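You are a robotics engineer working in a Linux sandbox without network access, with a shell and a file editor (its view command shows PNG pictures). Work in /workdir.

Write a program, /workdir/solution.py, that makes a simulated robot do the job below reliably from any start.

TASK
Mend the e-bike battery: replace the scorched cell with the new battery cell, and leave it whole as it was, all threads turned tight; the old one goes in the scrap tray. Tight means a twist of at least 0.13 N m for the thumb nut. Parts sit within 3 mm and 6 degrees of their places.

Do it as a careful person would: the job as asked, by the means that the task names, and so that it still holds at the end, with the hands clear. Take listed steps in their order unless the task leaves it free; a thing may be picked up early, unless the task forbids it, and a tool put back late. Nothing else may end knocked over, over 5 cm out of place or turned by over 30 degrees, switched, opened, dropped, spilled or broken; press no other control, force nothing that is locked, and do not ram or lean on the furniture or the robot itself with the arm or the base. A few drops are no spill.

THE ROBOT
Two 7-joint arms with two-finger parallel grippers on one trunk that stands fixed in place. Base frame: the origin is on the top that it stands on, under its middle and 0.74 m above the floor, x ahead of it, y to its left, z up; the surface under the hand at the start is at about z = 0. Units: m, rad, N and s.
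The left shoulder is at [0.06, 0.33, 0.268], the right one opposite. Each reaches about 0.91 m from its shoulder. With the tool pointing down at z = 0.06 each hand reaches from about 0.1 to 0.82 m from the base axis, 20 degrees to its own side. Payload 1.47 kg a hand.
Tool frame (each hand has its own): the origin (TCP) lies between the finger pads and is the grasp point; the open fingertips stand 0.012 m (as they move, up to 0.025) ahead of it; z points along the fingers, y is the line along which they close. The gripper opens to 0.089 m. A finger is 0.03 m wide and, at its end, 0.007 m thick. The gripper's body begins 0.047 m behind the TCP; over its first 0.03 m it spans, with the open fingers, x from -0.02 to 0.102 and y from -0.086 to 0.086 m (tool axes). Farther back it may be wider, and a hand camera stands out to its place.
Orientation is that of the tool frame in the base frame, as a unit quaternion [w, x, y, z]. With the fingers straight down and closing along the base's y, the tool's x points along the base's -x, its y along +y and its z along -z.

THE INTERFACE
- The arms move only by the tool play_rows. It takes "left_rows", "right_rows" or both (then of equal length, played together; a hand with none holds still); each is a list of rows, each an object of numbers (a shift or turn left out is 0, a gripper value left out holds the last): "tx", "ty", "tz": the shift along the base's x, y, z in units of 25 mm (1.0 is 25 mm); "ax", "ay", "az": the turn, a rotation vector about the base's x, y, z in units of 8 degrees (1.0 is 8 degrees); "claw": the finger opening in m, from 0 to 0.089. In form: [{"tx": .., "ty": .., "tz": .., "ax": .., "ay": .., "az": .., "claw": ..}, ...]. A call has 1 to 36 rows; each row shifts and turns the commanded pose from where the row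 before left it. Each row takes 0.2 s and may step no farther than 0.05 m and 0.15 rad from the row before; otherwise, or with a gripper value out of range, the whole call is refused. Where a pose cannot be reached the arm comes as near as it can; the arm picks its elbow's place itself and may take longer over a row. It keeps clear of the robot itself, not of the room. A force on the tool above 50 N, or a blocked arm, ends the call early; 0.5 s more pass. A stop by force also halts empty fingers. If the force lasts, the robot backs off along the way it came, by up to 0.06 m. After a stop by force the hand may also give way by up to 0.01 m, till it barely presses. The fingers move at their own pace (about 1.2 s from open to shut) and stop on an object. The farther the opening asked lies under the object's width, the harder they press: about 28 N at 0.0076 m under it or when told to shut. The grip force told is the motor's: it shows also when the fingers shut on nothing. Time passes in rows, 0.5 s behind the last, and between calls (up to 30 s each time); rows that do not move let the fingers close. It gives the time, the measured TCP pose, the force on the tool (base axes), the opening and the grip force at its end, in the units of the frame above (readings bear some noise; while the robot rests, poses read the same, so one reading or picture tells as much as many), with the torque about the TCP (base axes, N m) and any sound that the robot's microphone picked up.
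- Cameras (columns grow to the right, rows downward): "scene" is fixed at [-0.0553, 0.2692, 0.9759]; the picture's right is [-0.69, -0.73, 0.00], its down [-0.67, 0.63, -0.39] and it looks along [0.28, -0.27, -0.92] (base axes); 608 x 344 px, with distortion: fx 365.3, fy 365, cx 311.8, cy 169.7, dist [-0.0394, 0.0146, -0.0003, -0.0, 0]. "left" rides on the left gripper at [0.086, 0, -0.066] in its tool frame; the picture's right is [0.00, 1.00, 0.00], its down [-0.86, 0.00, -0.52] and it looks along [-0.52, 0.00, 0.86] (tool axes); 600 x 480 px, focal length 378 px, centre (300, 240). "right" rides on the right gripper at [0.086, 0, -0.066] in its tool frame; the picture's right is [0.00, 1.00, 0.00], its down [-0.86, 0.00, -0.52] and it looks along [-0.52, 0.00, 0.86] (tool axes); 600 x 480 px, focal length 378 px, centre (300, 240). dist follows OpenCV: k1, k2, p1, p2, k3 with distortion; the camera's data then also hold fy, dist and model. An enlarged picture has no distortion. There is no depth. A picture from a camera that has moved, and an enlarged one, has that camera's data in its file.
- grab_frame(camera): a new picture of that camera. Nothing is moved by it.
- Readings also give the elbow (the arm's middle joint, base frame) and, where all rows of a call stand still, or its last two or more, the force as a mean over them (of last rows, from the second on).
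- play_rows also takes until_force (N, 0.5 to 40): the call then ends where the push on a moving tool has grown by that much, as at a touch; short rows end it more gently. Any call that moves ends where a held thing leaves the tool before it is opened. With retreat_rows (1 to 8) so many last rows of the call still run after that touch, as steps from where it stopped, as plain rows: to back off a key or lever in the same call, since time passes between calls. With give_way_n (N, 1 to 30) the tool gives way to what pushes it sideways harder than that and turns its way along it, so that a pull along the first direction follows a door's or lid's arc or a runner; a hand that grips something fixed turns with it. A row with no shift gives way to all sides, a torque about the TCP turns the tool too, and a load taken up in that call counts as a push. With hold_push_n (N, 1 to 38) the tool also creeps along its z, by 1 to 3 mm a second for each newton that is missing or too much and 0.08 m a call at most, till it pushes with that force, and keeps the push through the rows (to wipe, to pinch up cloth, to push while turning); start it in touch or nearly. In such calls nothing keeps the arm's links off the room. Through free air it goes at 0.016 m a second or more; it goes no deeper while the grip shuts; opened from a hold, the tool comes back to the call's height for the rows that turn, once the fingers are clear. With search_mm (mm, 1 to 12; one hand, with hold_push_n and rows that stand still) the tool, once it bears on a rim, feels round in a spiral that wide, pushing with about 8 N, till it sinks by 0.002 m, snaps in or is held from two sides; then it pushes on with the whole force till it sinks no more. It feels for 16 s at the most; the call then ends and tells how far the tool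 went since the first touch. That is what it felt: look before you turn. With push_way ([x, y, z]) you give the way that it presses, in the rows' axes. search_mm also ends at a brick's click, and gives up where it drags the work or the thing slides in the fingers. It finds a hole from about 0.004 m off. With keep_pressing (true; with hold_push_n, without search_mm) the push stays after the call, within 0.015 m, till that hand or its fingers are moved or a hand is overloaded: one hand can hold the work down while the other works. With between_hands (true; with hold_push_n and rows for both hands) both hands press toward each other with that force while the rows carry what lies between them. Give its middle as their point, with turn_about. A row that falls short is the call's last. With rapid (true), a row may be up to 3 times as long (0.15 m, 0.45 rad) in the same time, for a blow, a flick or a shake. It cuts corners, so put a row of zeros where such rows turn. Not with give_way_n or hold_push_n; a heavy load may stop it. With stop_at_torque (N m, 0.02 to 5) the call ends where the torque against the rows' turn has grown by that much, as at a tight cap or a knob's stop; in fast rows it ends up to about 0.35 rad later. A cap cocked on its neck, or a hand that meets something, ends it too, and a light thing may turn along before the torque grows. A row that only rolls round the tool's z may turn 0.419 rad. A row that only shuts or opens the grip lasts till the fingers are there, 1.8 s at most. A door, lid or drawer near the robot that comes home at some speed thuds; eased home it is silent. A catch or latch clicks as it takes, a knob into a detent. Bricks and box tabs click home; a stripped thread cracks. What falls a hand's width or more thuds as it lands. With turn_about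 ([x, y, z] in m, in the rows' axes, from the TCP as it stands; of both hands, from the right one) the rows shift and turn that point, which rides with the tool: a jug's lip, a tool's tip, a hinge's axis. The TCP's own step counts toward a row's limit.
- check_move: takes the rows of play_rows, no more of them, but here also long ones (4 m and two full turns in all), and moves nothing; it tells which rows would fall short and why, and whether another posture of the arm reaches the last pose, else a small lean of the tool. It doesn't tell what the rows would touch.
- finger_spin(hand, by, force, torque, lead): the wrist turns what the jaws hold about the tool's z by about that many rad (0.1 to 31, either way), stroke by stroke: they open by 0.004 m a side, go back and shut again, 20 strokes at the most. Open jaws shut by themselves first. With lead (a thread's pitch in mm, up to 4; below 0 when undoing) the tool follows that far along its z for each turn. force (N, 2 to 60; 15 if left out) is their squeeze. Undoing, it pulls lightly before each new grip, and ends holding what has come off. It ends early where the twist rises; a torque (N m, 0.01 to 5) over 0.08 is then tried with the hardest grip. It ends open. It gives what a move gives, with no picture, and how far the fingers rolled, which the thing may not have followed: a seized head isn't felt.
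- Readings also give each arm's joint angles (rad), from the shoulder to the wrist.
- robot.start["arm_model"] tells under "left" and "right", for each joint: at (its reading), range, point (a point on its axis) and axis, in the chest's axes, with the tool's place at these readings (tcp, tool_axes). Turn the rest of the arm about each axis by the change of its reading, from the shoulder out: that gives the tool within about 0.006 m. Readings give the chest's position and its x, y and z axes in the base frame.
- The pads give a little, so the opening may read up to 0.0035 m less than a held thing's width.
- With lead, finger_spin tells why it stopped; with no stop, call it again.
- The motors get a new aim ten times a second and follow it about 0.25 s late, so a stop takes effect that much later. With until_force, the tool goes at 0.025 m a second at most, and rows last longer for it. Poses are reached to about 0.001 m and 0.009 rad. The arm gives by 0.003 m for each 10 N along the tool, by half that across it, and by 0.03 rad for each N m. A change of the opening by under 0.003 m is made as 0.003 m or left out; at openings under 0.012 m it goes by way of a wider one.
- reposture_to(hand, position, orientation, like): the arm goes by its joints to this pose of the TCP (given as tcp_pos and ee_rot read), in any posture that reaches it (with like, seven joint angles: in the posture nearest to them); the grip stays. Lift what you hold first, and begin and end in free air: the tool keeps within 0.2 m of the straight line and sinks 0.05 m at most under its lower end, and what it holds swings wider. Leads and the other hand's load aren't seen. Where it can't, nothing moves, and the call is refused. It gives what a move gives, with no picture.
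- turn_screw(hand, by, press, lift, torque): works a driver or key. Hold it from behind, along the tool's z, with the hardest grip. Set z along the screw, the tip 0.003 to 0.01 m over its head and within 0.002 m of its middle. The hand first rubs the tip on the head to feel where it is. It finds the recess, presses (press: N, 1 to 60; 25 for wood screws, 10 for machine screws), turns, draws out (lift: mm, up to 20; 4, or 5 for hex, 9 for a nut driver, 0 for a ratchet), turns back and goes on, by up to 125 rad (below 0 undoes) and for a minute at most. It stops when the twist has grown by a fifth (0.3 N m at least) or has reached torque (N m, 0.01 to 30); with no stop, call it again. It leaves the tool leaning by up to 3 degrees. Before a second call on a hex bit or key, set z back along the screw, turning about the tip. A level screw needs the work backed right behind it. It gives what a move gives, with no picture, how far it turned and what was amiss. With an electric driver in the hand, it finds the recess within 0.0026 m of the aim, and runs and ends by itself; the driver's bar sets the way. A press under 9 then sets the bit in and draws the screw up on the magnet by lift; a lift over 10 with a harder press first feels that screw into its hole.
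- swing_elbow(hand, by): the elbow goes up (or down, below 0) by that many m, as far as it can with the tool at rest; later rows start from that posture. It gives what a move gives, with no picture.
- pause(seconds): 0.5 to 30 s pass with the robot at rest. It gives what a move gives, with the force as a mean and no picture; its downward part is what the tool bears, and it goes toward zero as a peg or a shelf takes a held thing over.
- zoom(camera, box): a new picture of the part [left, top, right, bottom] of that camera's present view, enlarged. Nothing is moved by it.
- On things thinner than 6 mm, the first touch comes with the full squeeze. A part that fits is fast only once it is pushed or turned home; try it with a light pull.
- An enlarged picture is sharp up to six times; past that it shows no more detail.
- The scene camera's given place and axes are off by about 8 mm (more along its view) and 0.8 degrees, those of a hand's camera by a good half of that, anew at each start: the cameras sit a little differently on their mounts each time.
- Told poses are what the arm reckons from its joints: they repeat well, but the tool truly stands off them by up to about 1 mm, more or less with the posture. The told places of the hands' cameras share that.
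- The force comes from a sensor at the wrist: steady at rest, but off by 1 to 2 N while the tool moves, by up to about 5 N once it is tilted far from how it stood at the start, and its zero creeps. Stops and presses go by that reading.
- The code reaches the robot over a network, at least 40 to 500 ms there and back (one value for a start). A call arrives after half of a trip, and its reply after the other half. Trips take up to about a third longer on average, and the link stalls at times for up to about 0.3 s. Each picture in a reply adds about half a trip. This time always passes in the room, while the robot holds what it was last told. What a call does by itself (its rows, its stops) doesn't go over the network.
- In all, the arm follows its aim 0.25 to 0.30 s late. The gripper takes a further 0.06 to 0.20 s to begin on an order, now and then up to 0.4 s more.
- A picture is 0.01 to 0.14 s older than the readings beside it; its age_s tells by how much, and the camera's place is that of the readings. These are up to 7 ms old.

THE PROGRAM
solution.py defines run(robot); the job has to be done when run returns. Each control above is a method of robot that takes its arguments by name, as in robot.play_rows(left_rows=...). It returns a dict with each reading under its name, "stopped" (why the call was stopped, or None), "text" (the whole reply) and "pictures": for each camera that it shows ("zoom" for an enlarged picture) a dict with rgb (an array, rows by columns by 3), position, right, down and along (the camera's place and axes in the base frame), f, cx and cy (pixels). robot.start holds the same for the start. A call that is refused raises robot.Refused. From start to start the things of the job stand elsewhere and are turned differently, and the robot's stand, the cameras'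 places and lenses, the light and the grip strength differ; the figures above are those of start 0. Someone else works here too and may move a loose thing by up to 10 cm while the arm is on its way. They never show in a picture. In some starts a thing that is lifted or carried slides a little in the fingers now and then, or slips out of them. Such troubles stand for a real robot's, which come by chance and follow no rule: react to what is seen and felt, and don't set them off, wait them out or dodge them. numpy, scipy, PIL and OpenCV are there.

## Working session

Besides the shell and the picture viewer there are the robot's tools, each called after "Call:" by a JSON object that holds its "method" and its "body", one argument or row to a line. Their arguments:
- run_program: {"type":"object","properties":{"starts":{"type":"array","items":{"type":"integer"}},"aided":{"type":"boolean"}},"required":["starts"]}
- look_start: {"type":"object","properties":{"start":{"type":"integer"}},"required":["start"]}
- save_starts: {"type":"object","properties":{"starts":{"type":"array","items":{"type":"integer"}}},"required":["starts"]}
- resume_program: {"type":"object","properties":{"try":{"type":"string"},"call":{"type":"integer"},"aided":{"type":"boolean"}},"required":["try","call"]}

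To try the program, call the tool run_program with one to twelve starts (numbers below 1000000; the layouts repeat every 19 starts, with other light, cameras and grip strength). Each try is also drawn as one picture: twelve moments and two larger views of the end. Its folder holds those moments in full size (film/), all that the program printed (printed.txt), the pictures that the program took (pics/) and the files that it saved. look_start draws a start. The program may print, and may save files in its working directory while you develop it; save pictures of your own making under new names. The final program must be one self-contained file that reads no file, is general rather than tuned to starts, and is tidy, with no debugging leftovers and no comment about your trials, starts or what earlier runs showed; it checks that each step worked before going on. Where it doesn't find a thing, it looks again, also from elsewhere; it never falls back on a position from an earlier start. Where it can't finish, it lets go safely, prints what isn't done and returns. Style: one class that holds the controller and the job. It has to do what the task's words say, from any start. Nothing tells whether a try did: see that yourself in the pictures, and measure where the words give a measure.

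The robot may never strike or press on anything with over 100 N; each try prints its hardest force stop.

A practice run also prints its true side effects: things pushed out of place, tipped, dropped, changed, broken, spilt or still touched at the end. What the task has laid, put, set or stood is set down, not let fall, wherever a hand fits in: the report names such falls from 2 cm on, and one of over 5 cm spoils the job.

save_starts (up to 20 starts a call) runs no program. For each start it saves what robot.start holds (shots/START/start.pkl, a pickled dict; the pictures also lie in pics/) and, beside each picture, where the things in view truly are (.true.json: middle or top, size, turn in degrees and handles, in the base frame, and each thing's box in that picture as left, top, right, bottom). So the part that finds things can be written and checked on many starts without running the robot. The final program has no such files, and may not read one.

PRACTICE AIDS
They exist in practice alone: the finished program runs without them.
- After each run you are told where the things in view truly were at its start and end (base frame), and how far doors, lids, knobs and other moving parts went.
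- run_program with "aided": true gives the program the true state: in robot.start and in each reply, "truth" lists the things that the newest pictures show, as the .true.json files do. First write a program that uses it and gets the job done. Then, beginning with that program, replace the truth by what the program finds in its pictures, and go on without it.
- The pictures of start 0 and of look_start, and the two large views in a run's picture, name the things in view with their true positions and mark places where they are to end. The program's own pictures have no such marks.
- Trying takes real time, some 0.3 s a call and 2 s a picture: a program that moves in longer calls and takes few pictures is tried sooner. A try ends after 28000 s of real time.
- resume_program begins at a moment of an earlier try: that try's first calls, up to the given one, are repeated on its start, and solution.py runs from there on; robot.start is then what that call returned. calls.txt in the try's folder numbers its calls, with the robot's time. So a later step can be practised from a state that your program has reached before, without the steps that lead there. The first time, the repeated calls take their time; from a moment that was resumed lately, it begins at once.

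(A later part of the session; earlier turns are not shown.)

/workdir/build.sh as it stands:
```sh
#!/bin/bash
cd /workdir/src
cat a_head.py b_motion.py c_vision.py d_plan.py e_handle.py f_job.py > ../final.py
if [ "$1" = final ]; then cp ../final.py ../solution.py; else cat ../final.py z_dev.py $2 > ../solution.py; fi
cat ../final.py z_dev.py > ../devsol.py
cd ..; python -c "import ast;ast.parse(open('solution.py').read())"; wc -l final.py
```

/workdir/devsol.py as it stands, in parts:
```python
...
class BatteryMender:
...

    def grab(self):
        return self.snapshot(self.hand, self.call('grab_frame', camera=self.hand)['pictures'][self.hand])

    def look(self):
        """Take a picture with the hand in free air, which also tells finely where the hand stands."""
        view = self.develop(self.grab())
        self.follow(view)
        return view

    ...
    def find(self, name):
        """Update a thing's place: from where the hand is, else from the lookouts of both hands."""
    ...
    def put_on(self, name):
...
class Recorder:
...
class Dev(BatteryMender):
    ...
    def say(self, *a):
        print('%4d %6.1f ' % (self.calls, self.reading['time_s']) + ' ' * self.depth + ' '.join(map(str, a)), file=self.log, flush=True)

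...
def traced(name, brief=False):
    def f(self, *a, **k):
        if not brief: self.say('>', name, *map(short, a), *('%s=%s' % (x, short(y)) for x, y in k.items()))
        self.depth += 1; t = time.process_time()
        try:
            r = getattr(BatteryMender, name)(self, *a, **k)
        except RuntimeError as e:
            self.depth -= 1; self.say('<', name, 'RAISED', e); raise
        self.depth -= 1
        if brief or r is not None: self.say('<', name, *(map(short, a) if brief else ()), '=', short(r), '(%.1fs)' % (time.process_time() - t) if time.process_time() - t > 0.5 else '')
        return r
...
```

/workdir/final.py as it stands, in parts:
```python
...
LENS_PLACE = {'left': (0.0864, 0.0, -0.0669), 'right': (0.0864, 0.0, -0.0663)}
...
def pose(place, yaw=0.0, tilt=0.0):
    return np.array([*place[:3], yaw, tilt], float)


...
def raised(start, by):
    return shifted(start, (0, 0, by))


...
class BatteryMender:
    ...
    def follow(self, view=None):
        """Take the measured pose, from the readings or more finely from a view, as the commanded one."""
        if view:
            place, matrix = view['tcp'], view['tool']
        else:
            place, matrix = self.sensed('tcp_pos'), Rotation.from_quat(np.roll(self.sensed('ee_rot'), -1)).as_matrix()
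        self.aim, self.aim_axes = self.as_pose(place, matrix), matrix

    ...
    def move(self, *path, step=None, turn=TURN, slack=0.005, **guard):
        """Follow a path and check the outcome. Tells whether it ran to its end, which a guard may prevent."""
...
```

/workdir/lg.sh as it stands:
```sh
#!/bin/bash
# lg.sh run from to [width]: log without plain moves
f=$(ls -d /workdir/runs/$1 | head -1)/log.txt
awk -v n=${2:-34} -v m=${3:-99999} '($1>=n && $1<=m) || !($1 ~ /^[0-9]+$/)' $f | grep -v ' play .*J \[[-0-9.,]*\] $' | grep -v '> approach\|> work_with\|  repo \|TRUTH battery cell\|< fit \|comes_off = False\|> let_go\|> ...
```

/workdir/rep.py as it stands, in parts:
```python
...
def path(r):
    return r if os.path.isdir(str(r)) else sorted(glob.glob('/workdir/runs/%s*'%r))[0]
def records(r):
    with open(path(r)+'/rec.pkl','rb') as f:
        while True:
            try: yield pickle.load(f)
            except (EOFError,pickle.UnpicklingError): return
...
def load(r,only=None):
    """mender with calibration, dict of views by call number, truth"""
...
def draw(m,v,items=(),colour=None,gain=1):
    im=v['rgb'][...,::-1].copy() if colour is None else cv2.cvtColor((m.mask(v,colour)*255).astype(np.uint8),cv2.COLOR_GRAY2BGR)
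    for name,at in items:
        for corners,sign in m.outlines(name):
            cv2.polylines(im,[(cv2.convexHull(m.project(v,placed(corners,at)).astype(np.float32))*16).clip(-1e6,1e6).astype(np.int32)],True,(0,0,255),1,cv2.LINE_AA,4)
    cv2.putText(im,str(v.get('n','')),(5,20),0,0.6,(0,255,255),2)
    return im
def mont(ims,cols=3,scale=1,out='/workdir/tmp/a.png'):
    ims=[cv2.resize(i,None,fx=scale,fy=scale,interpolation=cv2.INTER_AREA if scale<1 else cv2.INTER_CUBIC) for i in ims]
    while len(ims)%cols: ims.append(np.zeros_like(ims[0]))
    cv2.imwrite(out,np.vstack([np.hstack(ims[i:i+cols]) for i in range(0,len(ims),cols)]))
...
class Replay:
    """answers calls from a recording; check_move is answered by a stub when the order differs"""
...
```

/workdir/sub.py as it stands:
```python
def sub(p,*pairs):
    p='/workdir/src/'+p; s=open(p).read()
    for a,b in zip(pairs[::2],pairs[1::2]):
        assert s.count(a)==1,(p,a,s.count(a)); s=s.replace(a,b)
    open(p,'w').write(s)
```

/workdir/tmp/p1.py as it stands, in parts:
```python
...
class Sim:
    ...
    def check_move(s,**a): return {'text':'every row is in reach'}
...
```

```bash
cd /workdir && ./lg.sh 025_start18 40 240 230 | grep -v "< approach\|> put ~\|> pick\|> seat\|touch_down\|stop_at_torque\|comes_off" | head -90
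cat > tmp/v1.py <<'E'
import sys; sys.path.insert(0,'/workdir')
from rep import *
ims=[]
for a in sys.argv[1:]:
    r,ns=a.split(':'); ns=list(map(int,ns.split(',')))
    m,V=load(r,set(ns))
    ims+=[draw(m,V[n]) for n in ns if n in V]
mont(ims,3,0.8)
E
grep -n "grab_frame" runs/025_start18/calls.txt | awk '{print $1}' | tr '\n' ' '
```

```text
 45 76.4 play 5 {'until_force': 38} aim [0.1749 0.0292 0.106 -90.0651 0.] at [0.1749, 0.0296, 0.1065] w 0.056 g 27.5 F [-0.2, 0.0, -1.7] J [0.8,-0.1,0.5,2.5,0.1,0.7,-0.4] !! heard: pop
 46 77.4 > put_aside
 48 80.0 play 34 aim [0.5 -0.34 0.09 -104.8285 0.] at [0.1778, 0.0251, 0.1835] w 0.0132 g 1.4 F [-0.1, 0.3, 0.4] J [0.8,-0.3,0.4,2.4,0.1,1.0,-0.5] !! stopped in row 5: the held thing left the tool; the commanded pose is now the me
 48 80.0 < put RAISED the cover slipped out of the fingers
 48 80.0 < put_aside RAISED the cover slipped out of the fingers
 48 80.0 < take_off RAISED the cover slipped out of the fingers
 48 80.0 > recover
 51 82.8 TRUTH battery cover [0.175, 0.025, 0.066] -90.0 2
 51 82.8 < spot cover [<view 51>] [0.1778 0.0251 0.1595 -86.9211 0.0832] 0.14 = [0.1766 0.0235 0.06 -90.6521 0.] (1.0s)
 51 82.8 > take_off cover
 55 88.3 < spot cover [<view 55>] [0.1766 0.0235 0.06 -90.6521 0.] 0.14 = [0.1753 0.0227 0.06 -90.0768 0.] (0.9s)
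 61 97.4 TRUTH battery cover [0.176, 0.025, 0.066] -90.0 2
 64 101.3 > put_aside
 67 111.4 play 10 {'until_force': 3.0} aim [0.5 -0.34 0.052 -104.8285 0.] at [0.5001, -0.3415, 0.0787] w 0.056 g 28.0 F [-0.2, 0.0, -1.4] J [0.4,0.2,-0.4,2.3,0.1,0.7,-1.4] !! stopped in row 5: touch
 68 113.0 play 7 {'until_force': 8} aim [0.5 -0.34 0.052 -104.8285 0.] at [0.5004, -0.3401, 0.074] w 0.056 g 27.6 F [-0.2, 0.1, -1.2] J [0.4,0.2,-0.4,2.3,0.1,0.6,-1.4] !! stopped in row 4: touch
 71 115.8 TRUTH battery cover [0.501, -0.338, 0.046] -105.0 0
 71 115.8 < spot cover [<view 71>] [0.5003 -0.3403 0.05 -104.9541 0.] 0.14 = [0.5018 -0.3367 0.046 -104.945 0.] (1.3s)
 71 115.8 > take_off first nut
 71 115.8 > unscrew first nut
 83 133.6 TRUTH contact rail [0.175, 0.03, 0.083] -90.0 0
 83 133.6 TRUTH thumb nut [0.175, -0.107, 0.094] -90.0 0
 103 224.6 > put_aside
 106 232.0 play 10 {'until_force': 3.0} aim [0.27 -0.09 0.0095 -135.0651 0.] at [0.27, -0.0889, 0.0293] w 0.0204 g 27.9 F [-0.3, 0.0, -0.1] J [0.5,-0.0,0.4,2.8,0.0,0.4,0.0] !! stopped in row 7: touch
 109 234.7 < spot first nut [<view 109>] [0.27 -0.0889 0.0078 -134.9718 0.] 0.14 = [0.2708 -0.0889 0.006 -180. 0.] 
 109 234.7 > take_off second nut
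 109 234.7 > unscrew second nut
 121 252.0 TRUTH thumb nut [0.175, 0.167, 0.094] -90.0 0
 121 252.0 TRUTH thumb nut [0.27, -0.089, 0.007] -19.0 0
 141 340.1 > put_aside
 143 343.3 play 23 aim [0.26 0. 0.0475 -135.0651 0.] at [0.2134, 0.0899, 0.1293] w 0.0 g 21.2 F [-0.1, -0.1, 0.3] J [0.8,0.1,0.4,2.3,-0.0,0.8,-0.7] !! stopped in row 11: the held thing left the tool; the commanded pose is now the 
 143 343.3 < put RAISED the second nut slipped out of the fingers
 143 343.3 < put_aside RAISED the second nut slipped out of the fingers
 143 343.3 < take_off RAISED the second nut slipped out of the fingers
 143 343.3 > recover
 146 346.0 TRUTH thumb nut [0.238, 0.132, 0.007] 71.0 180
 146 346.0 TRUTH thumb nut [0.27, -0.089, 0.007] -19.0 0
 146 346.0 < spot second nut [<view 146>] [0.2134 0.09 0.1078 -68.651 0.1892] 0.14 = [0.2362 0.1329 0.006 0. 0.] 
 146 346.0 > take_off second nut
 146 346.0 > take_off bar
 150 350.5 < spot bar [<view 150>] [0.1749 0.0292 0.0823 -90.0651 0.] 0.14 = [0.1752 0.0302 0.0823 -90.0475 0.] 
 156 358.3 TRUTH contact rail [0.176, 0.03, 0.083] -90.0 0
 158 359.7 > measure_bar <view 158>
 160 362.8 > put_aside
 162 365.3 play 15 aim [0.33 0.1501 0.047 -90.0651 -0.4942] at [0.2578, 0.0939, 0.1112] w 0.0 g 22.6 F [0.1, 0.0, 0.2] J [0.7,0.2,0.5,2.2,-0.1,0.8,-0.4] !! stopped in row 8: the held thing left the tool; the commanded pose is now 
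 162 365.3 < put RAISED the bar slipped out of the fingers
 162 365.3 < put_aside RAISED the bar slipped out of the fingers
 162 365.3 < take_off RAISED the bar slipped out of the fingers
 162 365.3 > recover
 165 368.1 < spot bar [<view 165>] [0.2578 0.094 0.0884 -90.162 0.5751] 0.14 = None (0.9s)
 168 373.0 TRUTH contact rail [0.233, 0.077, 0.012] -80.0 90
 168 373.0 < spot bar [<view 168>] [0.2578 0.094 0.0884 -90.162 0.5751] 0.3 0.4 = None (1.3s)
 171 378.1 < spot bar [<view 168>, <view 171>] [0.2578 0.094 0.0884 -90.162 0.5751] 0.3 0.4 = None (2.2s)
 174 383.6 < spot bar [<view 171>, <view 174>] [0.2578 0.094 0.0884 -90.162 0.5751] 0.3 0.4 = None (2.3s)
 177 388.9 < spot bar [<view 174>, <view 177>] [0.2578 0.094 0.0884 -90.162 0.5751] 0.8 0.4 = None (3.7s)
 180 396.1 < spot bar [<view 177>, <view 180>] [0.2578 0.094 0.0884 -90.162 0.5751] 0.8 0.4 = None (3.5s)
 183 403.0 < spot bar [<view 180>, <view 183>] [0.2578 0.094 0.0884 -90.162 0.5751] 0.8 0.4 = None (3.3s)
 186 409.9 < spot bar [<view 183>, <view 186>] [0.2578 0.094 0.0884 -90.162 0.5751] 0.8 0.4 = [0.2189 0.2665 0.0043 -86.9422 0.] (3.5s)
 186 409.9 > take_off bar
 186 409.9 > inspect_row
 189 417.2 < inspect_row = ~ 
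 189 417.2 > scrap_old_cell
 193 422.6 < spot tray [<view 193>] [0.2989 -0.2291 0.013 -51.5683 0.] 0.14 = [0.2988 -0.2292 0.013 -51.3206 0.] 
 193 422.6 > fetch old cell 0
 206 445.8 play 14 {'until_force': 3.0} aim [0.2988 -0.2292 0.056 -157.1172 0.] at [0.2973, -0.2283, 0.0738] w 0.0209 g 27.8 F [-0.2, -0.1, 1.2] J [0.1,-0.5,0.4,3.0,0.3,0.6,-0.2] !! stopped in row 11: touch
 212 452.2 TRUTH scorched cell [0.297, -0.229, 0.039] -162.0 0
 212 452.2 < spot tray [<view 212>] [0.2988 -0.2292 0.013 -51.3206 0.] 0.14 = [0.2986 -0.2292 0.013 -51.1418 0.] 
 212 452.2 > fit_new_cell
 212 452.2 > fetch new cell 0
 216 458.9 < spot new cell [<view 216>] [0.2325 0.197 0.035 -180. 0.] 0.14 = [0.2334 0.1971 0.035 -180. 0.] 
 230 482.3 play 26 {'until_force': 3.0} aim [0.1741 0.042 0.06 -89.9223 0.] at [0.1743, 0.0422, 0.0938] w 0.0209 g 28.1 F [0.5, -0.4, -0.4] J [-0.3,0.6,1.6,2.5,-0.8,0.9,0.3] !! stopped in row 20: touch
 231 500.4 play 3 {'hold_push_n': 8, 'search_mm': 5, 'push_way': [0, 0, -1]} aim [0.1743 0.0422 0.0938 -89.6758 0.] at [0.1782, 0.0438, 0.0785] w 0.0209 g 28.5 F [-10.2, 1.9, 7.2] J [-0.3,0.6,1.5,2.5,-0.7,0.8,0.2] !! the right too
 232 501.6 paus 0 {'seconds': 0.5} aim [0.1743 0.0422 0.0938 -89.6758 0.] at [0.1782, 0.0437, 0.0785] w 0.0209 g 27.9 F [-10.1, 1.6, 7.2] J [-0.3,0.6,1.5,2.5,-0.7,0.8,0.2] 
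 235 506.3 paus 0 {'seconds': 0.5} aim [0.1782 0.043 0.1585 -88.8524 0.5161] at [0.1841, 0.0401, 0.1547] w 0.0416 g 0.0 F [-0.3, 0.0, 0.1] J [-0.5,0.6,1.9,2.4,-0.7,1.0,0.2] 
 235 506.3 > cell_in_seat new cell
 235 506.3 > inspect_row
 238 512.1 paus 0 {'seconds': 0.5} aim [0.2249 0.0301 0.19 -179.9223 0.] at [0.2304, 0.0279, 0.1871] w 0.0416 g 0.0 F [-0.4, 0.2, 0.1] J [-0.9,0.4,2.1,2.3,-0.4,1.1,1.4] 
 238 512.1 < inspect_row RAISED the right arm fell short
 238 512.1 < cell_in_seat RAISED the right arm fell short
 238 512.1 < find RAISED the right arm fell short
 238 512.1 < fit_new_cell RAISED the right arm fell short
 238 512.1 > recover
 240 514.8 paus 0 {'seconds': 0.5} aim [0.2249 0.0301 0.19 -179.9223 0.] at [0.2304, 0.0278, 0.1871] w 0.0517 g 0.0 F [-0.4, 0.2, 0.1] J [-0.9,0.4,2.1,2.3,-0.4,1.1,1.4] 
7:7 9:9 11:11 13:13 15:15 21:21 23:23 25:25 27:27 29:29 31:31 33:33 37:37 39:39 43:43 51:51 55:55 57:57 61:61 71:71 75:75 79:79 83:83 109:109 113:113 117:117 121:121 146:146 150:150 152:152 156:156 158:158 165:165 168:168 171:171 174:174 177:177 180:180 183:183 186:186 189:189 193:193 200:200 212:212 216:216 218:218 228:228 
```

```bash
cd /workdir && python tmp/v1.py 025_start18:51,146,165,168 025_start17:234 025_start14:216,219 025_start1:343,345; awk '$1>=225 && $1<=238' runs/025_start18/log.txt | grep -v TRUTH | sed 's/  */ /g' | cut -c1-330
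```

```text
 225 472.9 play 1 aim [ 0.2334 0.1971 0.092 -93.1268 0. ] at [0.2333, 0.1977, 0.0928] w 0.0209 g 27.7 F [-0.2, 0.1, -0.7] J [0.3,0.8,1.1,1.8,-0.8,1.1,0.3] 
 225 472.9 < pick = True 
 225 472.9 > seat ~ 0.008
 225 472.9 > approach ~ [base, row, first stud, second stud] 0.042
 227 476.3 play 12 aim [ 0.1741 0.042 0.163 -89.9223 0. ] at [0.1741, 0.0421, 0.1634] w 0.0209 g 27.7 F [-0.2, 0.1, -0.4] J [-0.5,0.6,1.9,2.4,-0.7,1.1,0.2] 
 227 476.3 < approach = [[ 0.1741 0.042 0.163 -89.9223 0. ], [ 0.1741 0.042 0.078 -89.9223 0. ]] 
 229 477.6 play 1 aim [ 0.1741 0.042 0.1637 -89.9223 0. ] at [0.1741, 0.0423, 0.1635] w 0.0209 g 27.8 F [-0.2, 0.1, -0.4] J [-0.5,0.6,1.9,2.4,-0.7,1.1,0.2] 
 230 482.3 play 26 {'until_force': 3.0} aim [ 0.1741 0.042 0.06 -89.9223 0. ] at [0.1743, 0.0422, 0.0938] w 0.0209 g 28.1 F [0.5, -0.4, -0.4] J [-0.3,0.6,1.6,2.5,-0.8,0.9,0.3] !! stopped in row 20 (right hand): the force on the tool changed by as much as was asked; the commanded pose now lies on the row's line, as far along as t
 230 482.3 < touch_down [ 0.1741 0.042 0.078 -89.9223 0. ] = 0.0158 
 231 500.4 play 3 {'hold_push_n': 8, 'search_mm': 5, 'push_way': [0, 0, -1]} aim [ 0.1743 0.0422 0.0938 -89.6758 0. ] at [0.1782, 0.0438, 0.0785] w 0.0209 g 28.5 F [-10.2, 1.9, 7.2] J [-0.3,0.6,1.5,2.5,-0.7,0.8,0.2] !! the right tool went since the first touch: [0.0039, 0.0006, 0.0002]
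 232 501.6 paus 0 {'seconds': 0.5} aim [ 0.1743 0.0422 0.0938 -89.6758 0. ] at [0.1782, 0.0437, 0.0785] w 0.0209 g 27.9 F [-10.1, 1.6, 7.2] J [-0.3,0.6,1.5,2.5,-0.7,0.8,0.2] 
 232 501.6 < seat = [[ 0.1741 0.042 0.163 -89.9223 0. ], [ 0.1741 0.042 0.078 -89.9223 0. ]] 
 232 501.6 > let_go
 233 504.0 play 1 aim [ 0.1782 0.0437 0.0785 -88.8524 0.5161] at [0.1779, 0.0437, 0.0786] w 0.0416 g 0.1 F [-0.4, 0.1, -0.1] J [-0.3,0.6,1.5,2.5,-0.7,0.8,0.2] 
 234 505.1 play 2 aim [ 0.1782 0.043 0.1585 -88.8524 0.5161] at [0.1837, 0.0399, 0.1546] w 0.0416 g 0.1 F [-0.5, 0.0, 0.0] J [-0.6,0.6,1.9,2.4,-0.7,1.0,0.2] 
 235 506.3 paus 0 {'seconds': 0.5} aim [ 0.1782 0.043 0.1585 -88.8524 0.5161] at [0.1841, 0.0401, 0.1547] w 0.0416 g 0.0 F [-0.3, 0.0, 0.1] J [-0.5,0.6,1.9,2.4,-0.7,1.0,0.2] 
 235 506.3 > find new cell
 235 506.3 > cell_in_seat new cell
 235 506.3 > inspect_row
 235 506.3 > work_with right
 235 506.3 > approach ~
 237 510.9 play 18 aim [ 0.2249 0.0301 0.19 -179.9223 0. ] at [0.2304, 0.0279, 0.1871] w 0.0416 g 0.0 F [-0.5, 0.3, 0.1] J [-0.9,0.4,2.1,2.3,-0.4,1.1,1.4] 
 238 512.1 paus 0 {'seconds': 0.5} aim [ 0.2249 0.0301 0.19 -179.9223 0. ] at [0.2304, 0.0279, 0.1871] w 0.0416 g 0.0 F [-0.4, 0.2, 0.1] J [-0.9,0.4,2.1,2.3,-0.4,1.1,1.4] 
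 238 512.1 < approach RAISED the right arm fell short
 238 512.1 < inspect_row RAISED the right arm fell short
 238 512.1 < cell_in_seat RAISED the right arm fell short
 238 512.1 < find RAISED the right arm fell short
 238 512.1 < fit_new_cell RAISED the right arm fell short
 238 512.1 > recover
```

View /workdir/tmp/a.png

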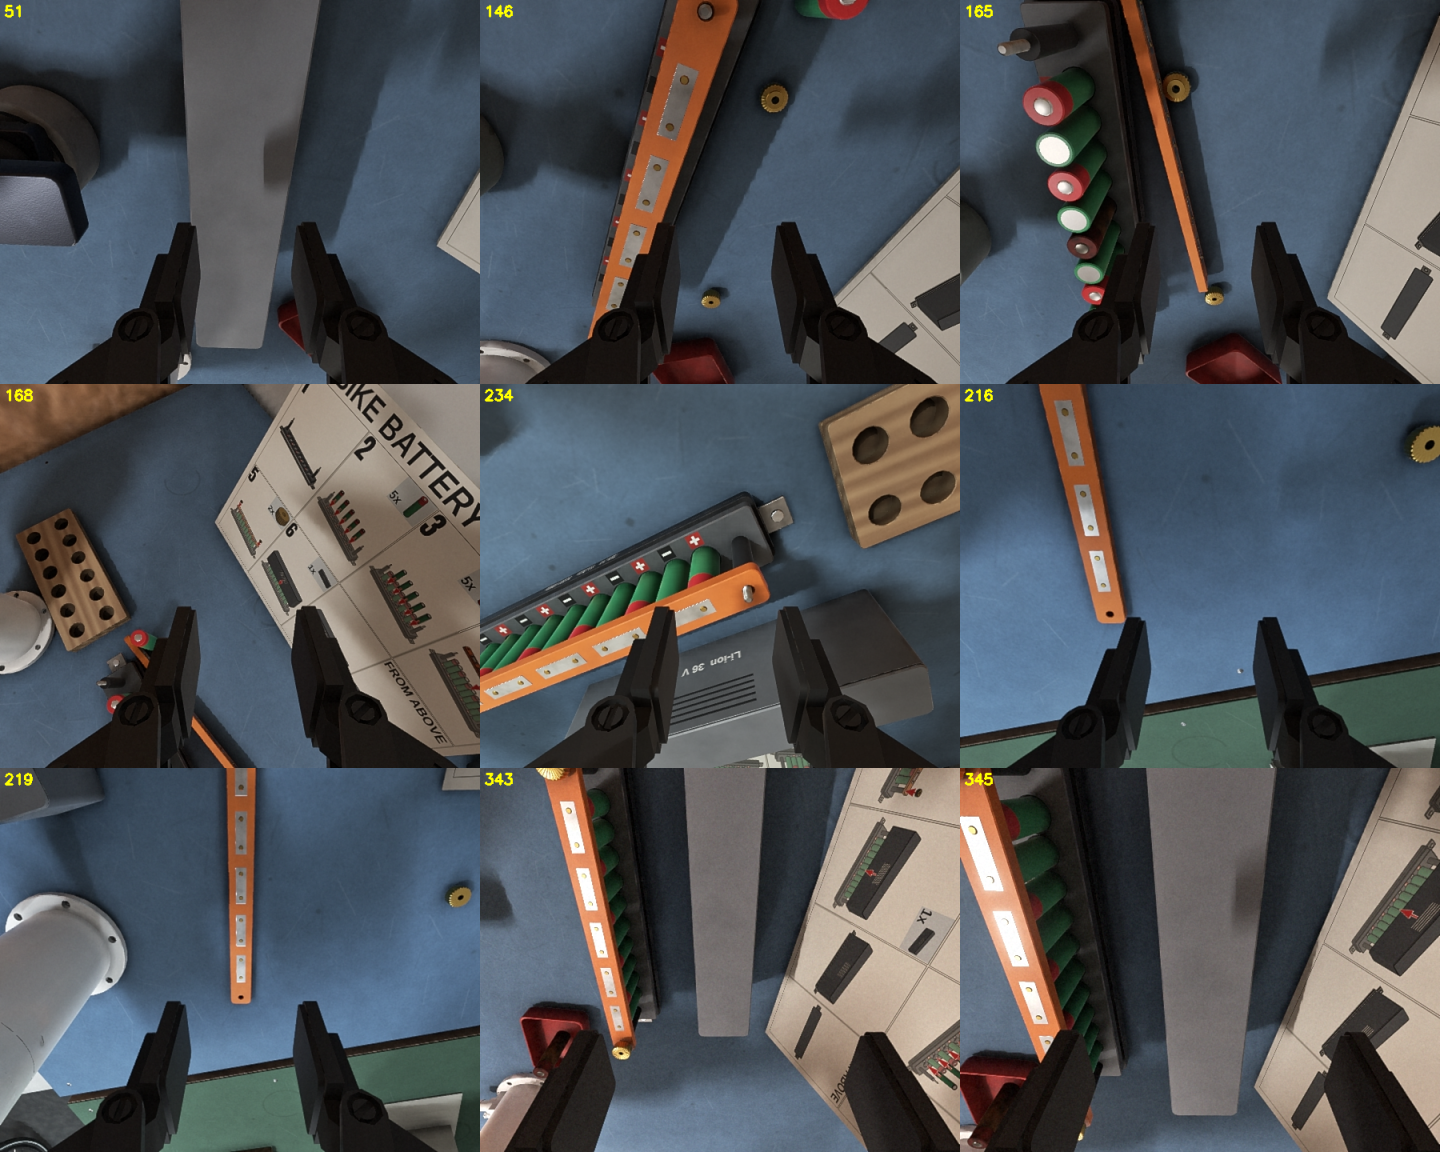

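```bash
cd /workdir && sed -n 40,62p src/d_plan.py; cat > tmp/v2.py <<'E'
import sys; sys.path.insert(0,'/workdir')
from rep import *
for r in sorted(glob.glob('/workdir/runs/025_*')):
    print('==',r[-12:])
    L=open(r+'/log.txt').read().split('\n'); on=False
    for l in L:
        if '> put_on cover' in l or '> fit_new_cell' in l or '> put_on bar' in l or '> put_on second' in l or '> put_on first' in l: print('  ',l.split('>')[1],end=':'); on=True
        if on and '< touch_down' in l: print(' touch',l.split('=')[1],end='')
        if on and 'went since' in l: print(' search',l.split('first touch:')[1][:28],'F',l.split(' F ')[1].split(' J')[0],end='')
        if on and "'until_force': 33" in l: print(' press',l.split(' at ')[1].split(' w')[0],'F',l.split(' F ')[1].split(' J')[0],end='')
        if on and 'snap' in l: print(' SNAP',end='')
    print()
E
python tmp/v2.py; python tmp/v1.py 025_start18:228 025_start1:328,353 025_start17:210,212 025_start6:240,241,242,243,244,245,246,247,248,249,250
```

```text
        near = self.places.get(name, pose((0.3, 0.05, 0)))
        place = self.cell_in_seat(name) if 'cell' in name and name in self.seats and self.on_battery(near) else None
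        if place is None and name in self.places:
            place = self.spot(name, [self.look()], near, 0.14)
        views, first = [], self.hand
        for hand in sorted(LENS_PLACE, key=lambda hand: hand != first) if place is None else ():
            self.work_with(hand)
            for x, y, tilt in sorted(LOOKOUTS[hand] + MORE_LOOKOUTS[hand], key=lambda spot: apart(near, spot)):
                if place is None and self.approach([[self.lookout(x, y, tilt)]]):
                    views.append(self.look())
                    place = self.spot(name, views[-2:], near, 0.3 if name in self.places and len(views) < 4 else 0.8, 0.4)
            if place is not None:
                break
        self.work_with(first)
        if place is None:
            raise RuntimeError(f'the {name} is nowhere to be seen')
        self.places[name] = place

    def survey(self):
        """Look the table over with both hands, map it and find the battery, the tray and the new cell."""
        shots = [self.snapshot(hand, self.robot.start['pictures'][hand]) for hand in LENS_PLACE]
        self.work_with('right')
        for hand in ('left', 'right'):
== s/025_start0
    fit_new_cell: touch  -9.997e-05     put_on bar: touch  9.19e-05     put_on second nut: touch  0.0081  search  [-0.0004, -0.0011, 0.0002]  F [0.0, 0.8, 0.5]    put_on first nut: touch  0.0084  search  [0.0004, -0.0006, -0.0009]  F [-0.2, 0.7, -0.2]    put_on cover: touch  0.0015  press [0.2247, 0.0803, 0.0818] F [0.9, 1.8, -5.8] SNAP
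== s/025_start1
    fit_new_cell: touch  0.01691  search  [-0.0013, -0.0031, -0.0179] F [0.6, -0.4, 1.1]    put_on bar: touch  0.01813  search  [-0.0007, -0.0007, -0.0014] F [2.3, 2.0, 4.8]    put_on second nut: touch  0.0078  search  [-0.0003, -0.0004, -0.0005] F [0.4, 0.1, 0.5]    put_on first nut: touch  0.0088  search  [-0.0003, -0.001, -0.0001]  F [0.6, -0.2, 0.3]    put_on cover: touch  0.0206  search  [0.0, -0.0002, -0.0014] | h F [1.3, 0.8, -3.1] SNAP touch  0.0109  touch  0.0108     put_on cover: touch  0.0102  search  [0.0001, 0.0016, -0.0014] F [-1.6, -13.9, 11.3] press [0.275, 0.0396, 0.0697] F [-0.2, -2.6, 4.6] SNAP
== /025_start11

== /025_start13
    fit_new_cell: touch  0.01561  search  [-0.001, 0.0029, -0.002] F [1.6, 1.2, 9.5]    put_on bar: touch  0.0003668     put_on second nut: touch  0.0047     put_on first nut: touch  0.0048     put_on cover: touch  0.0015  press [0.2249, 0.1817, 0.0803] F [0.9, 5.0, -4.3] SNAP
== /025_start14
    fit_new_cell: touch  0.0002     put_on bar:    put_on bar:    put_on bar:    put_on bar:    put_on bar:
== /025_start15
    fit_new_cell: touch  0.0005     put_on bar: touch  0.0008154     put_on second nut: touch  0.005     put_on first nut: touch  0.0054     put_on cover: touch  0.0015  press [0.2249, 0.0805, 0.0826] F [2.3, 4.9, -6.4] SNAP
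== /025_start16
    fit_new_cell: touch  -0.0003     put_on bar: touch  0.0003282     put_on second nut: touch  0.006     put_on first nut: touch  0.0049     put_on cover:
== /025_start17
    fit_new_cell: touch  -0.0005     put_on bar: touch  2.836e-05     put_on second nut:    put_on second nut:    put_on second nut:    put_on second nut:    put_on second nut:
== /025_start18
    fit_new_cell: touch  0.0158  search  [0.0039, 0.0006, 0.0002] F [-10.2, 1.9, 7.2]    fit_new_cell:    fit_new_cell:    fit_new_cell:    fit_new_cell:
== s/025_start2
    fit_new_cell: touch  0.0004     put_on bar: touch  0.01762  search  [-0.0005, 0.0, -0.0169] | s F [-0.3, 0.2, -0.2]    put_on second nut: touch  0.005     put_on first nut: touch  0.0057     put_on cover: touch  0.0016  press [0.2753, 0.0311, 0.0837] F [1.1, 2.7, -3.2] SNAP
== s/025_start6
    fit_new_cell: touch  0.01891  search  [0.0009, 0.0023, 0.0004] |  F [-0.1, -0.2, -0.2]    put_on bar: touch  0.0007936     put_on second nut: touch  0.0046     put_on first nut: touch  0.0052     put_on cover: touch  0.0021  press [0.2254, 0.179, 0.0838] F [-0.1, 0.6, -2.4] SNAP
== s/025_start7
    fit_new_cell: touch  -0.0001     put_on bar: touch  0.017  search  [-0.001, -0.001, -0.0009] F [1.8, -2.0, 7.3]    put_on second nut:    put_on second nut:    put_on second nut:    put_on second nut:    put_on second nut:
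```

View /workdir/tmp/a.png

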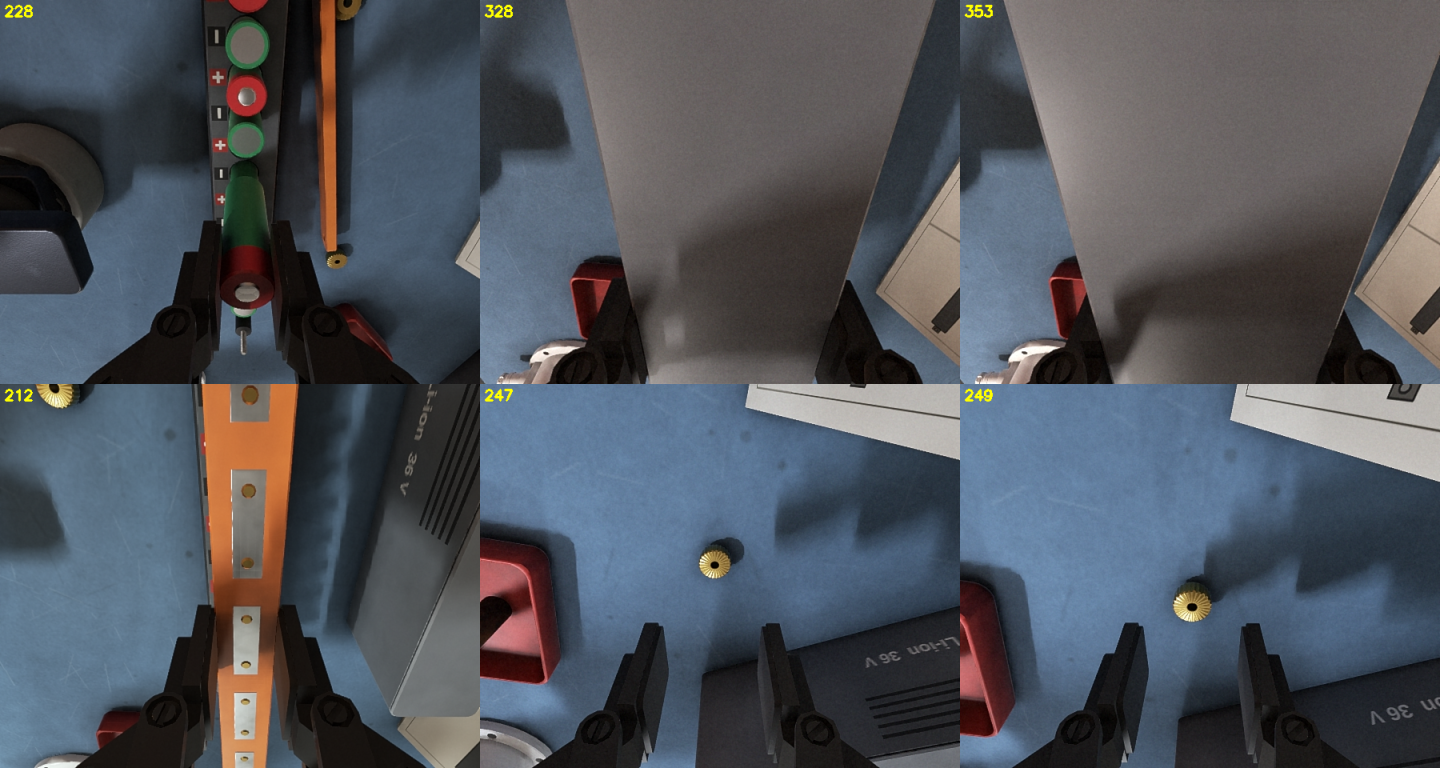

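```bash
cd /workdir && cat tmp/x1.py; sed -n 108,125p runs/025_start7/log.txt | cut -c1-10 >/dev/null; grep -n "unscrew second" -A22 runs/025_start7/log.txt | grep -v TRUTH | sed 's/  */ /g' | cut -c1-330; python - <<'E'
import sys; sys.path.insert(0,'/workdir')
from rep import *
for r in ('025_start7','025_start11','025_start0'):
    S=next(records(r)); print(r,{h:np.round(S['arm_model'][h]['point'][0],3) for h in LENS_PLACE}, np.round(S['pictures']['scene']['position'],3))
E
```

```text
def run(robot):
    m = Dev(robot); m.hand = 'right'; m.follow()
    seat = pose((0.2755, 0.1299, 0.084), -90.4)
    m.move(pose((*m.aim[:2], 0.19), m.aim[3]), None, raised(seat, 0.106), step=0.03)
    m.look(); m.move(raised(seat, 0.03), step=0.02)
    for dx, dy, da in ((0,0,0),(.0015,0,0),(.003,0,0),(-.003,0,0),(0,.002,0),(0,.004,0),(0,-.002,0),(0,-.004,0),(0,0,1),(0,0,-1),(0,0,0)):
        g = shifted(seat, (dx, dy, 0), da)
        m.look(); m.move(raised(g, 0.016))
        h = m.touch_down(g); out = [dx, dy, da, 'touch %.4f' % h, m.sensed('force'), m.sensed('moment')]
        h = m.touch_down(g, 8); out += ['8N %.4f' % h, m.sensed('force'), m.sensed('moment')]
        if h > 0.003:
            m.move(*[None] * 3, slack=1, hold_push_n=8, search_mm=5); out += ['search', m.sensed('tcp_pos') - seat[:3], m.reading['text'].split('\n')[-1][:200]]
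            m.follow()
        m.move(pose((*m.aim[:2], seat[2] - 0.012), m.aim[3]), step=0.003, until_force=25); out += ['25N', m.sensed('tcp_pos') - seat[:3], m.sensed('force'), [l for l in m.reading['text'].split('\n') if 'heard' in l]]
        m.move(raised(m.aim, 0.03), step=0.005, until_force=40, slack=1); out += [[l for l in m.reading['text'].split('\n') if 'heard' in l]]
        print(*out)
149: 90 201.8 > unscrew second nut
150- 91 203.1 play 1 aim [ 0.2799 0.0502 0.1086 -120.214 0.3774] at [0.2802, 0.05, 0.1084] w 0.04 g 0.1 F [-0.2, 0.2, 0.1] J [0.8,0.1,0.2,2.3,-0.0,0.7,0.0] 
151- 91 203.1 > approach ~ [base, row, first stud, second stud, bar, second nut]
152- 92 203.1 check: right hand would fall short: row 13, 14, 15, 16, 17, 18, 19, 20, 21 (row 13: the arm would meet the robot's body; short by 0.0 m and 0.227 rad; another posture of the arm reaches the last pose)
153- 93 203.1 check: right hand would fall short: row 16, 17, 18, 19, 20, 21, 22, 23, 24 (row 16: the arm would meet the robot's body; short by 0.0 m and 0.244 rad; another posture of the arm reaches the last pose)
154- 94 203.1 check: right hand would fall short: row 11, 12, 13, 14, 15, 16, 17, 18, 19, 20 (row 11: the arm would meet the robot's body; short by 0.0 m and 0.14 rad; another posture of the arm reaches the last pose)
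155- 95 203.1 check: right hand would fall short: row 14, 15, 16, 17, 18, 19, 20, 21, 22, 23 (row 14: the arm would meet the robot's body; short by 0.0 m and 0.14 rad; another posture of the arm reaches the last pose)
156- 96 203.1 check: right hand would fall short: row 13, 14, 15, 16, 17, 18 (row 13: the arm would meet the robot's body; short by 0.0 m and 0.227 rad; no clear posture reaches the last pose from here; it does with the tool turned by [0.262, -0.052, 
157- 97 203.1 check: right hand would fall short: row 11, 12, 13, 14, 15, 16, 17 (row 11: the arm would meet the robot's body; short by 0.0 m and 0.14 rad; no clear posture reaches the last pose from here; it does with the tool turned by [0.227, -0.12
158- 98 203.1 check: right hand would fall short: row 8, 9, 10, 11, 12, 13, 14, 15, 16, 17 (row 8: the arm would meet the other arm; short by 0.003 m and 0.0 rad; no clear posture reaches the last pose from here; it does with the tool turned by [-0.01
159- 99 203.1 check: right hand would fall short: row 8, 9, 10, 11, 12, 13, 14, 15, 16, 17 (row 8: the arm would meet the other arm; short by 0.006 m and 0.0 rad; another posture of the arm reaches the last pose)
160- 100 203.1 check: right hand would fall short: row 8, 9, 10, 11, 12, 13, 14, 15, 16, 17 (row 8: the arm would meet the other arm; short by 0.005 m and 0.017 rad; another posture of the arm reaches the last pose)
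161- 101 203.1 check: right hand would fall short: row 8, 10, 11 (row 8: the arm would meet the other arm; short by 0.003 m and 0.0 rad; another posture of the arm reaches the last pose)
162- 102 203.1 check: right hand would fall short: row 10, 11 (row 10: the arm would meet the other arm; short by 0.04 m and 0.0 rad; another posture of the arm reaches the last pose)
163- 103 203.1 check: right hand would fall short: row 13, 14, 15, 16, 17 (row 13: the arm would meet the robot's body; short by 0.0 m and 0.157 rad; another posture of the arm reaches the last pose)
164- 104 203.1 check: right hand would fall short: row 16, 17, 18, 19, 20 (row 16: the arm would meet the robot's body; short by 0.0 m and 0.157 rad; another posture of the arm reaches the last pose)
165- 105 203.1 check: right hand would fall short: row 11, 12, 13, 14, 15, 16 (row 11: the arm would meet the robot's body; short by 0.0 m and 0.105 rad; no clear posture reaches the last pose from here; it does with the tool turned by [0.262, 0.017, 0
166- 106 203.1 check: right hand would fall short: row 8, 9, 10, 11, 12, 13, 14, 15, 16 (row 8: the arm would meet the other arm; short by 0.003 m and 0.0 rad; no clear posture reaches the last pose from here; it does with the tool turned by [0.262, -0
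167- 107 203.1 check: right hand would fall short: row 8, 9, 10, 11, 12, 13, 14, 15, 16 (row 8: the arm would meet the other arm; short by 0.006 m and 0.0 rad; no clear posture reaches the last pose from here; it does with the tool turned by [0.227, -0
168- 108 203.1 check: right hand would fall short: row 8, 10, 11, 16 (row 8: the arm would meet the other arm; short by 0.003 m and 0.0 rad; no clear posture reaches the last pose from here; it does with the tool turned by [-0.017, 0.262, 0.0] rad abou
169- 109 203.1 check: right hand would fall short: row 10 (row 10: the arm would meet the robot's body; short by 0.004 m and 0.0 rad; another posture of the arm reaches the last pose)
170- 111 210.1 play 13 aim [ 0.1751 0.2672 0.1545 -145.9107 0. ] at [0.1749, 0.2665, 0.1543] w 0.04 g 0.1 F [-0.1, 0.2, 0.2] J [1.2,0.5,0.2,1.5,-0.1,1.1,0.9] 
171- 111 210.1 < approach = [[ 0.1751 0.2672 0.1545 -145.9107 0. ], [ 0.1751 0.2672 0.1145 -145.9107 0. ], [ 0.1751 0.2672 0.1145 -235.9107 0. ], [ 0.1751 0.2672 0.1545 -235.9107 0. ]] (0.7s)
025_start7 {'left': array([0.06, 0.33, 0.  ]), 'right': array([ 0.06, -0.33,  0.  ])} [-0.038  0.015  1.016]
025_start11 {'left': array([0.06, 0.33, 0.  ]), 'right': array([ 0.06, -0.33,  0.  ])} [-0.06  -0.157  1.032]
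025_start0 {'left': array([0.06, 0.33, 0.  ]), 'right': array([ 0.06, -0.33,  0.  ])} [-0.055  0.269  0.976]
```

View /workdir/runs/025_start7/film.png

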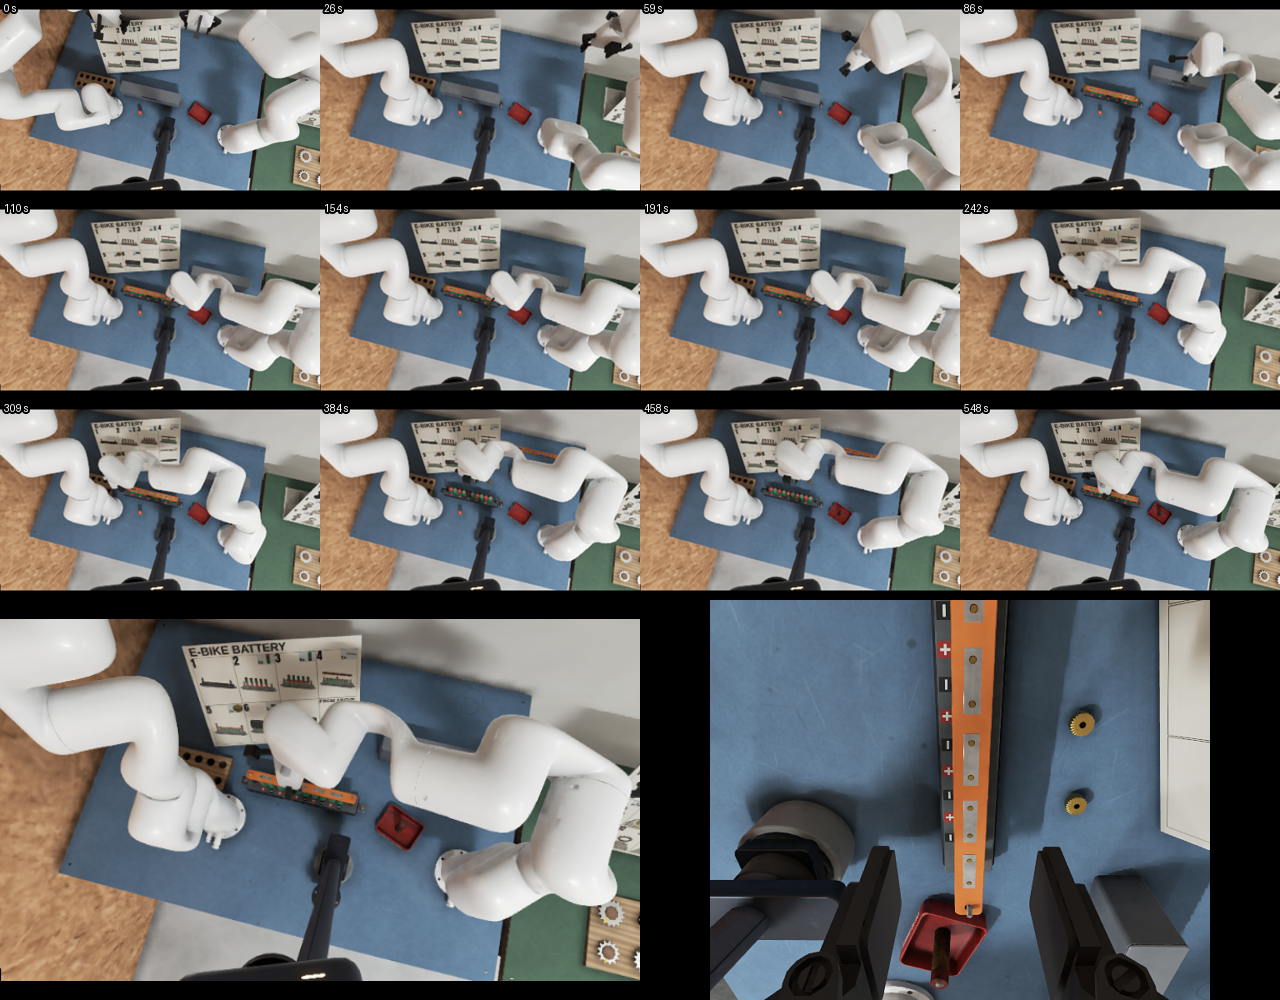

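```bash
cd /workdir && cat > tmp/x2.py <<'E'

def run(robot):
    m = Dev(robot); m.hand = 'right'; m.follow()
    m.move(raised(m.aim, 0.2), step=0.04)
    m.move(pose((0.26, 0.1, 0.3), -180), pose((0.25, 0.22, 0.17), -180))
    for z in (0.1145, 0.14, 0.155):
        out = []
        for yaw in range(-270, -9, 10):
            g = pose((0.175, 0.267, z), yaw)
            rows = m.rows([pose((0.25, 0.22, 0.17), yaw), g], 1, 90)
            t = m.robot.check_move(right_rows=rows)['text']
            out.append('%d:%s' % (yaw, 'ok' if 'fall short' not in t else ('B' if "robot's body" in t else 'A' if 'other arm' in t else 'x') + t.split('short by ')[1].split(' rad')[0].replace(' m and ', '/')))
        print(z, *out)
    print(m.reading['left_joint angles'])
E
./build.sh dev ../tmp/x2.py
```

```text
1209 final.py
```

Call:
{"method": "resume_program", "body": {
  "try": "025_start11",
  "call": 95,
  "aided": true
}}

```text
start 11: the program ran to its end; ended at 268 s after 83 calls; force stops 0; side effects: none; picture: runs/026_start11/film.png
truly, at the start (base frame, m): battery cell middle [0.032, 0.243, 0.035], turned 152.0 degrees; battery cover middle [0.175, 0.13, 0.06], turned -90.0 degrees; pack scrap top [0.105, -0.154, 0.004], turned -126.0 degrees; battery leaflet middle [0.441, 0.09, 0.133], turned -84.0 degrees; cell block middle [0.175, 0.46, 0.011], turned -90.0 degrees
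truly, at the end (base frame, m): 
0.1145 -270:ok -260:ok -250:ok -240:ok -230:ok -220:ok -210:ok -200:ok -190:ok -180:ok -170:ok -160:ok -150:ok -140:B0.006/0.0 -130:B0.009/0.0 -120:B0.009/0.0 -110:B0.007/0.0 -100:ok -90:ok -80:ok -70:ok -60:A0.007/0.0 -50:A0.029/0.0 -40:A0.041/0.0 -30:A0.044/0.0 -20:A0.044/0.0 -10:A0.039/0.0
0.14 -270:ok -260:ok -250:ok -240:ok -230:ok -220:ok -210:ok -200:ok -190:ok -180:ok -170:ok -160:ok -150:ok -140:ok -130:ok -120:A0.006/0.0 -110:A0.006/0.0 -100:ok -90:ok -80:ok -70:ok -60:ok -50:A0.031/0.0 -40:A0.05/0.0 -30:A0.051/0.0 -20:A0.051/0.0 -10:A0.042/0.0
0.155 -270:ok -260:ok -250:ok -240:ok -230:ok -220:A0.004/0.0 -210:ok -200:ok -190:A0.004/0.0 -180:ok -170:ok -160:ok -150:ok -140:ok -130:ok -120:A0.004/0.0 -110:A0.004/0.0 -100:ok -90:ok -80:ok -70:ok -60:A0.017/0.0 -50:A0.038/0.0 -40:A0.05/0.0 -30:A0.052/0.0 -20:A0.053/0.0 -10:A0.046/0.0
[1.525, 0.094, -2.009, 1.059, 0.101, 2.122, -0.087]
```

```bash
cd /workdir && cp devsol.py dev025.py && cat > res.py <<'E'
"""res.py RUN CALL [body.py]: solution that restores the state of a run after a call and goes on (or runs the body)"""
import sys,pickle,zlib,base64,os,importlib,glob
sys.path.insert(0,'/workdir')
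run,call=sys.argv[1],int(sys.argv[2])
d=sorted(glob.glob('/workdir/runs/%s'%run))[0]
KEYS='heights places seats lost battery site lens_error table_tone hand aim aim_axes held'.split()
if os.path.exists(d+'/states.pkl'):
    st=None
    with open(d+'/states.pkl','rb') as f:
        while True:
            try: s=pickle.load(f)
            except EOFError: break
            if s['calls']<=call: st=s
    print('state at call',st['calls'],'step',st['step'])
    if st['calls']!=call: print('!!! resume at',st['calls'])
else:
    import rep,dev025
    m=dev025.Dev(rep.Replay(d,call),'/workdir/tmp/log.txt'); n=[0]; att=m.attempt
    def attempt(step,tries=5):
        n[0]+=1; return att(step,tries)
    m.attempt=attempt
    try: m.run()
    except rep.Stop: pass
    st={k:getattr(m,k) for k in KEYS}; st.update(step=n[0]-1,calls=call); print('replayed to step',st['step'])
import numpy as np
def plain(v):
    if isinstance(v,np.ndarray): return ('A',v.dtype.str,v.shape,v.tobytes())
    if isinstance(v,np.generic): return v.item()
    if isinstance(v,dict): return {k:plain(x) for k,x in v.items()}
    if isinstance(v,list): return [plain(x) for x in v]
    return v
blob=base64.b64encode(zlib.compress(pickle.dumps(plain(st)))).decode()
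body=open(sys.argv[3]).read() if sys.argv[3:] else 'm.run()\n'
open('/workdir/tmp/x.py','w').write('''
import base64, zlib
def unplain(v):
    if isinstance(v, tuple) and v[:1] == ('A',): return np.frombuffer(v[3], v[1]).reshape(v[2]).copy()
    if isinstance(v, dict): return {k: unplain(x) for k, x in v.items()}
    if isinstance(v, list): return [unplain(x) for x in v]
    return v
def run(robot):
    m = Dev(Recorder(robot, open('rec.pkl', 'wb')))
    st = unplain(pickle.loads(zlib.decompress(base64.b64decode(%r))))
    m.skip = st.pop('step'); m.__dict__.update(st)
    try:
%s
    except Exception:
        traceback.print_exc(file=m.log); print('CRASH', traceback.format_exc()[-300:])
    m.say('END'); m.log.flush()
'''%(blob,''.join('        '+l+'\n' for l in body.splitlines())))
os.system('cd /workdir && ./build.sh dev ../tmp/x.py')
E
cat > tmp/e1.py <<'E'
from sub import sub
sub('z_dev.py', '''    def grab(self):
''', '''    step, skip = -1, 0

    def dump(self):
        keys = 'heights places seats lost battery site lens_error table_tone hand aim aim_axes held calls step'.split()
        with open('states.pkl' if self.log.name == 'log.txt' else '/dev/null', 'ab') as f: pickle.dump({k: getattr(self, k) for k in keys}, f)

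    def attempt(self, step, *a):
        self.step += 1
        if self.step < self.skip: return None
        self.dump()
        return super().attempt(step, *a)

    def grab(self):
''', '''        if not brief: self.say('>', name''', '''        if name in ('recover', 'seat', 'put_aside'): self.dump()
        if not brief: self.say('>', name''')
E
python tmp/e1.py 2>&1 || PYTHONPATH=/workdir python tmp/e1.py
cat > tmp/b1.py <<'E'
m.find('second nut')
m.put_on('second nut')
print(m.look() and m.truth)
m.move(raised(m.aim, 0.03)); m.look()
E
python res.py 025_start18 146 tmp/b1.py
```

```text
1209 final.py
replayed to step 4
```

Call:
{"method": "resume_program", "body": {
  "try": "025_start18",
  "call": 146,
  "aided": true
}}

```text
start 18: the program ran to its end; ended at 348 s after 2 calls; force stops 0; side effects: none; picture: runs/027_start18/film.png
truly, at the start (base frame, m): battery cell middle [0.232, 0.197, 0.035], turned 17.0 degrees; battery cover middle [0.175, 0.03, 0.06], turned -90.0 degrees; pack scrap top [0.299, -0.229, 0.004], turned -51.0 degrees; scrap tray middle [0.299, -0.229, 0.013], turned -51.0 degrees; battery leaflet middle [0.505, 0.107, 0.133], turned -93.0 degrees
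truly, at the end (base frame, m): 
CRASH , **k)
  File "solution.py", line 1155, in put_on
    self.must(self.pick(name), f'there is no way to the {name}')
    ~~~~~~~~~^^^^^^^^^^^^^^^^^^^^^^^^^^^^^^^^^^^^^^^^^^^^^^^^^^^
  File "solution.py", line 819, in must
    raise RuntimeError(trouble)
RuntimeError: there is no way to the second nut
```

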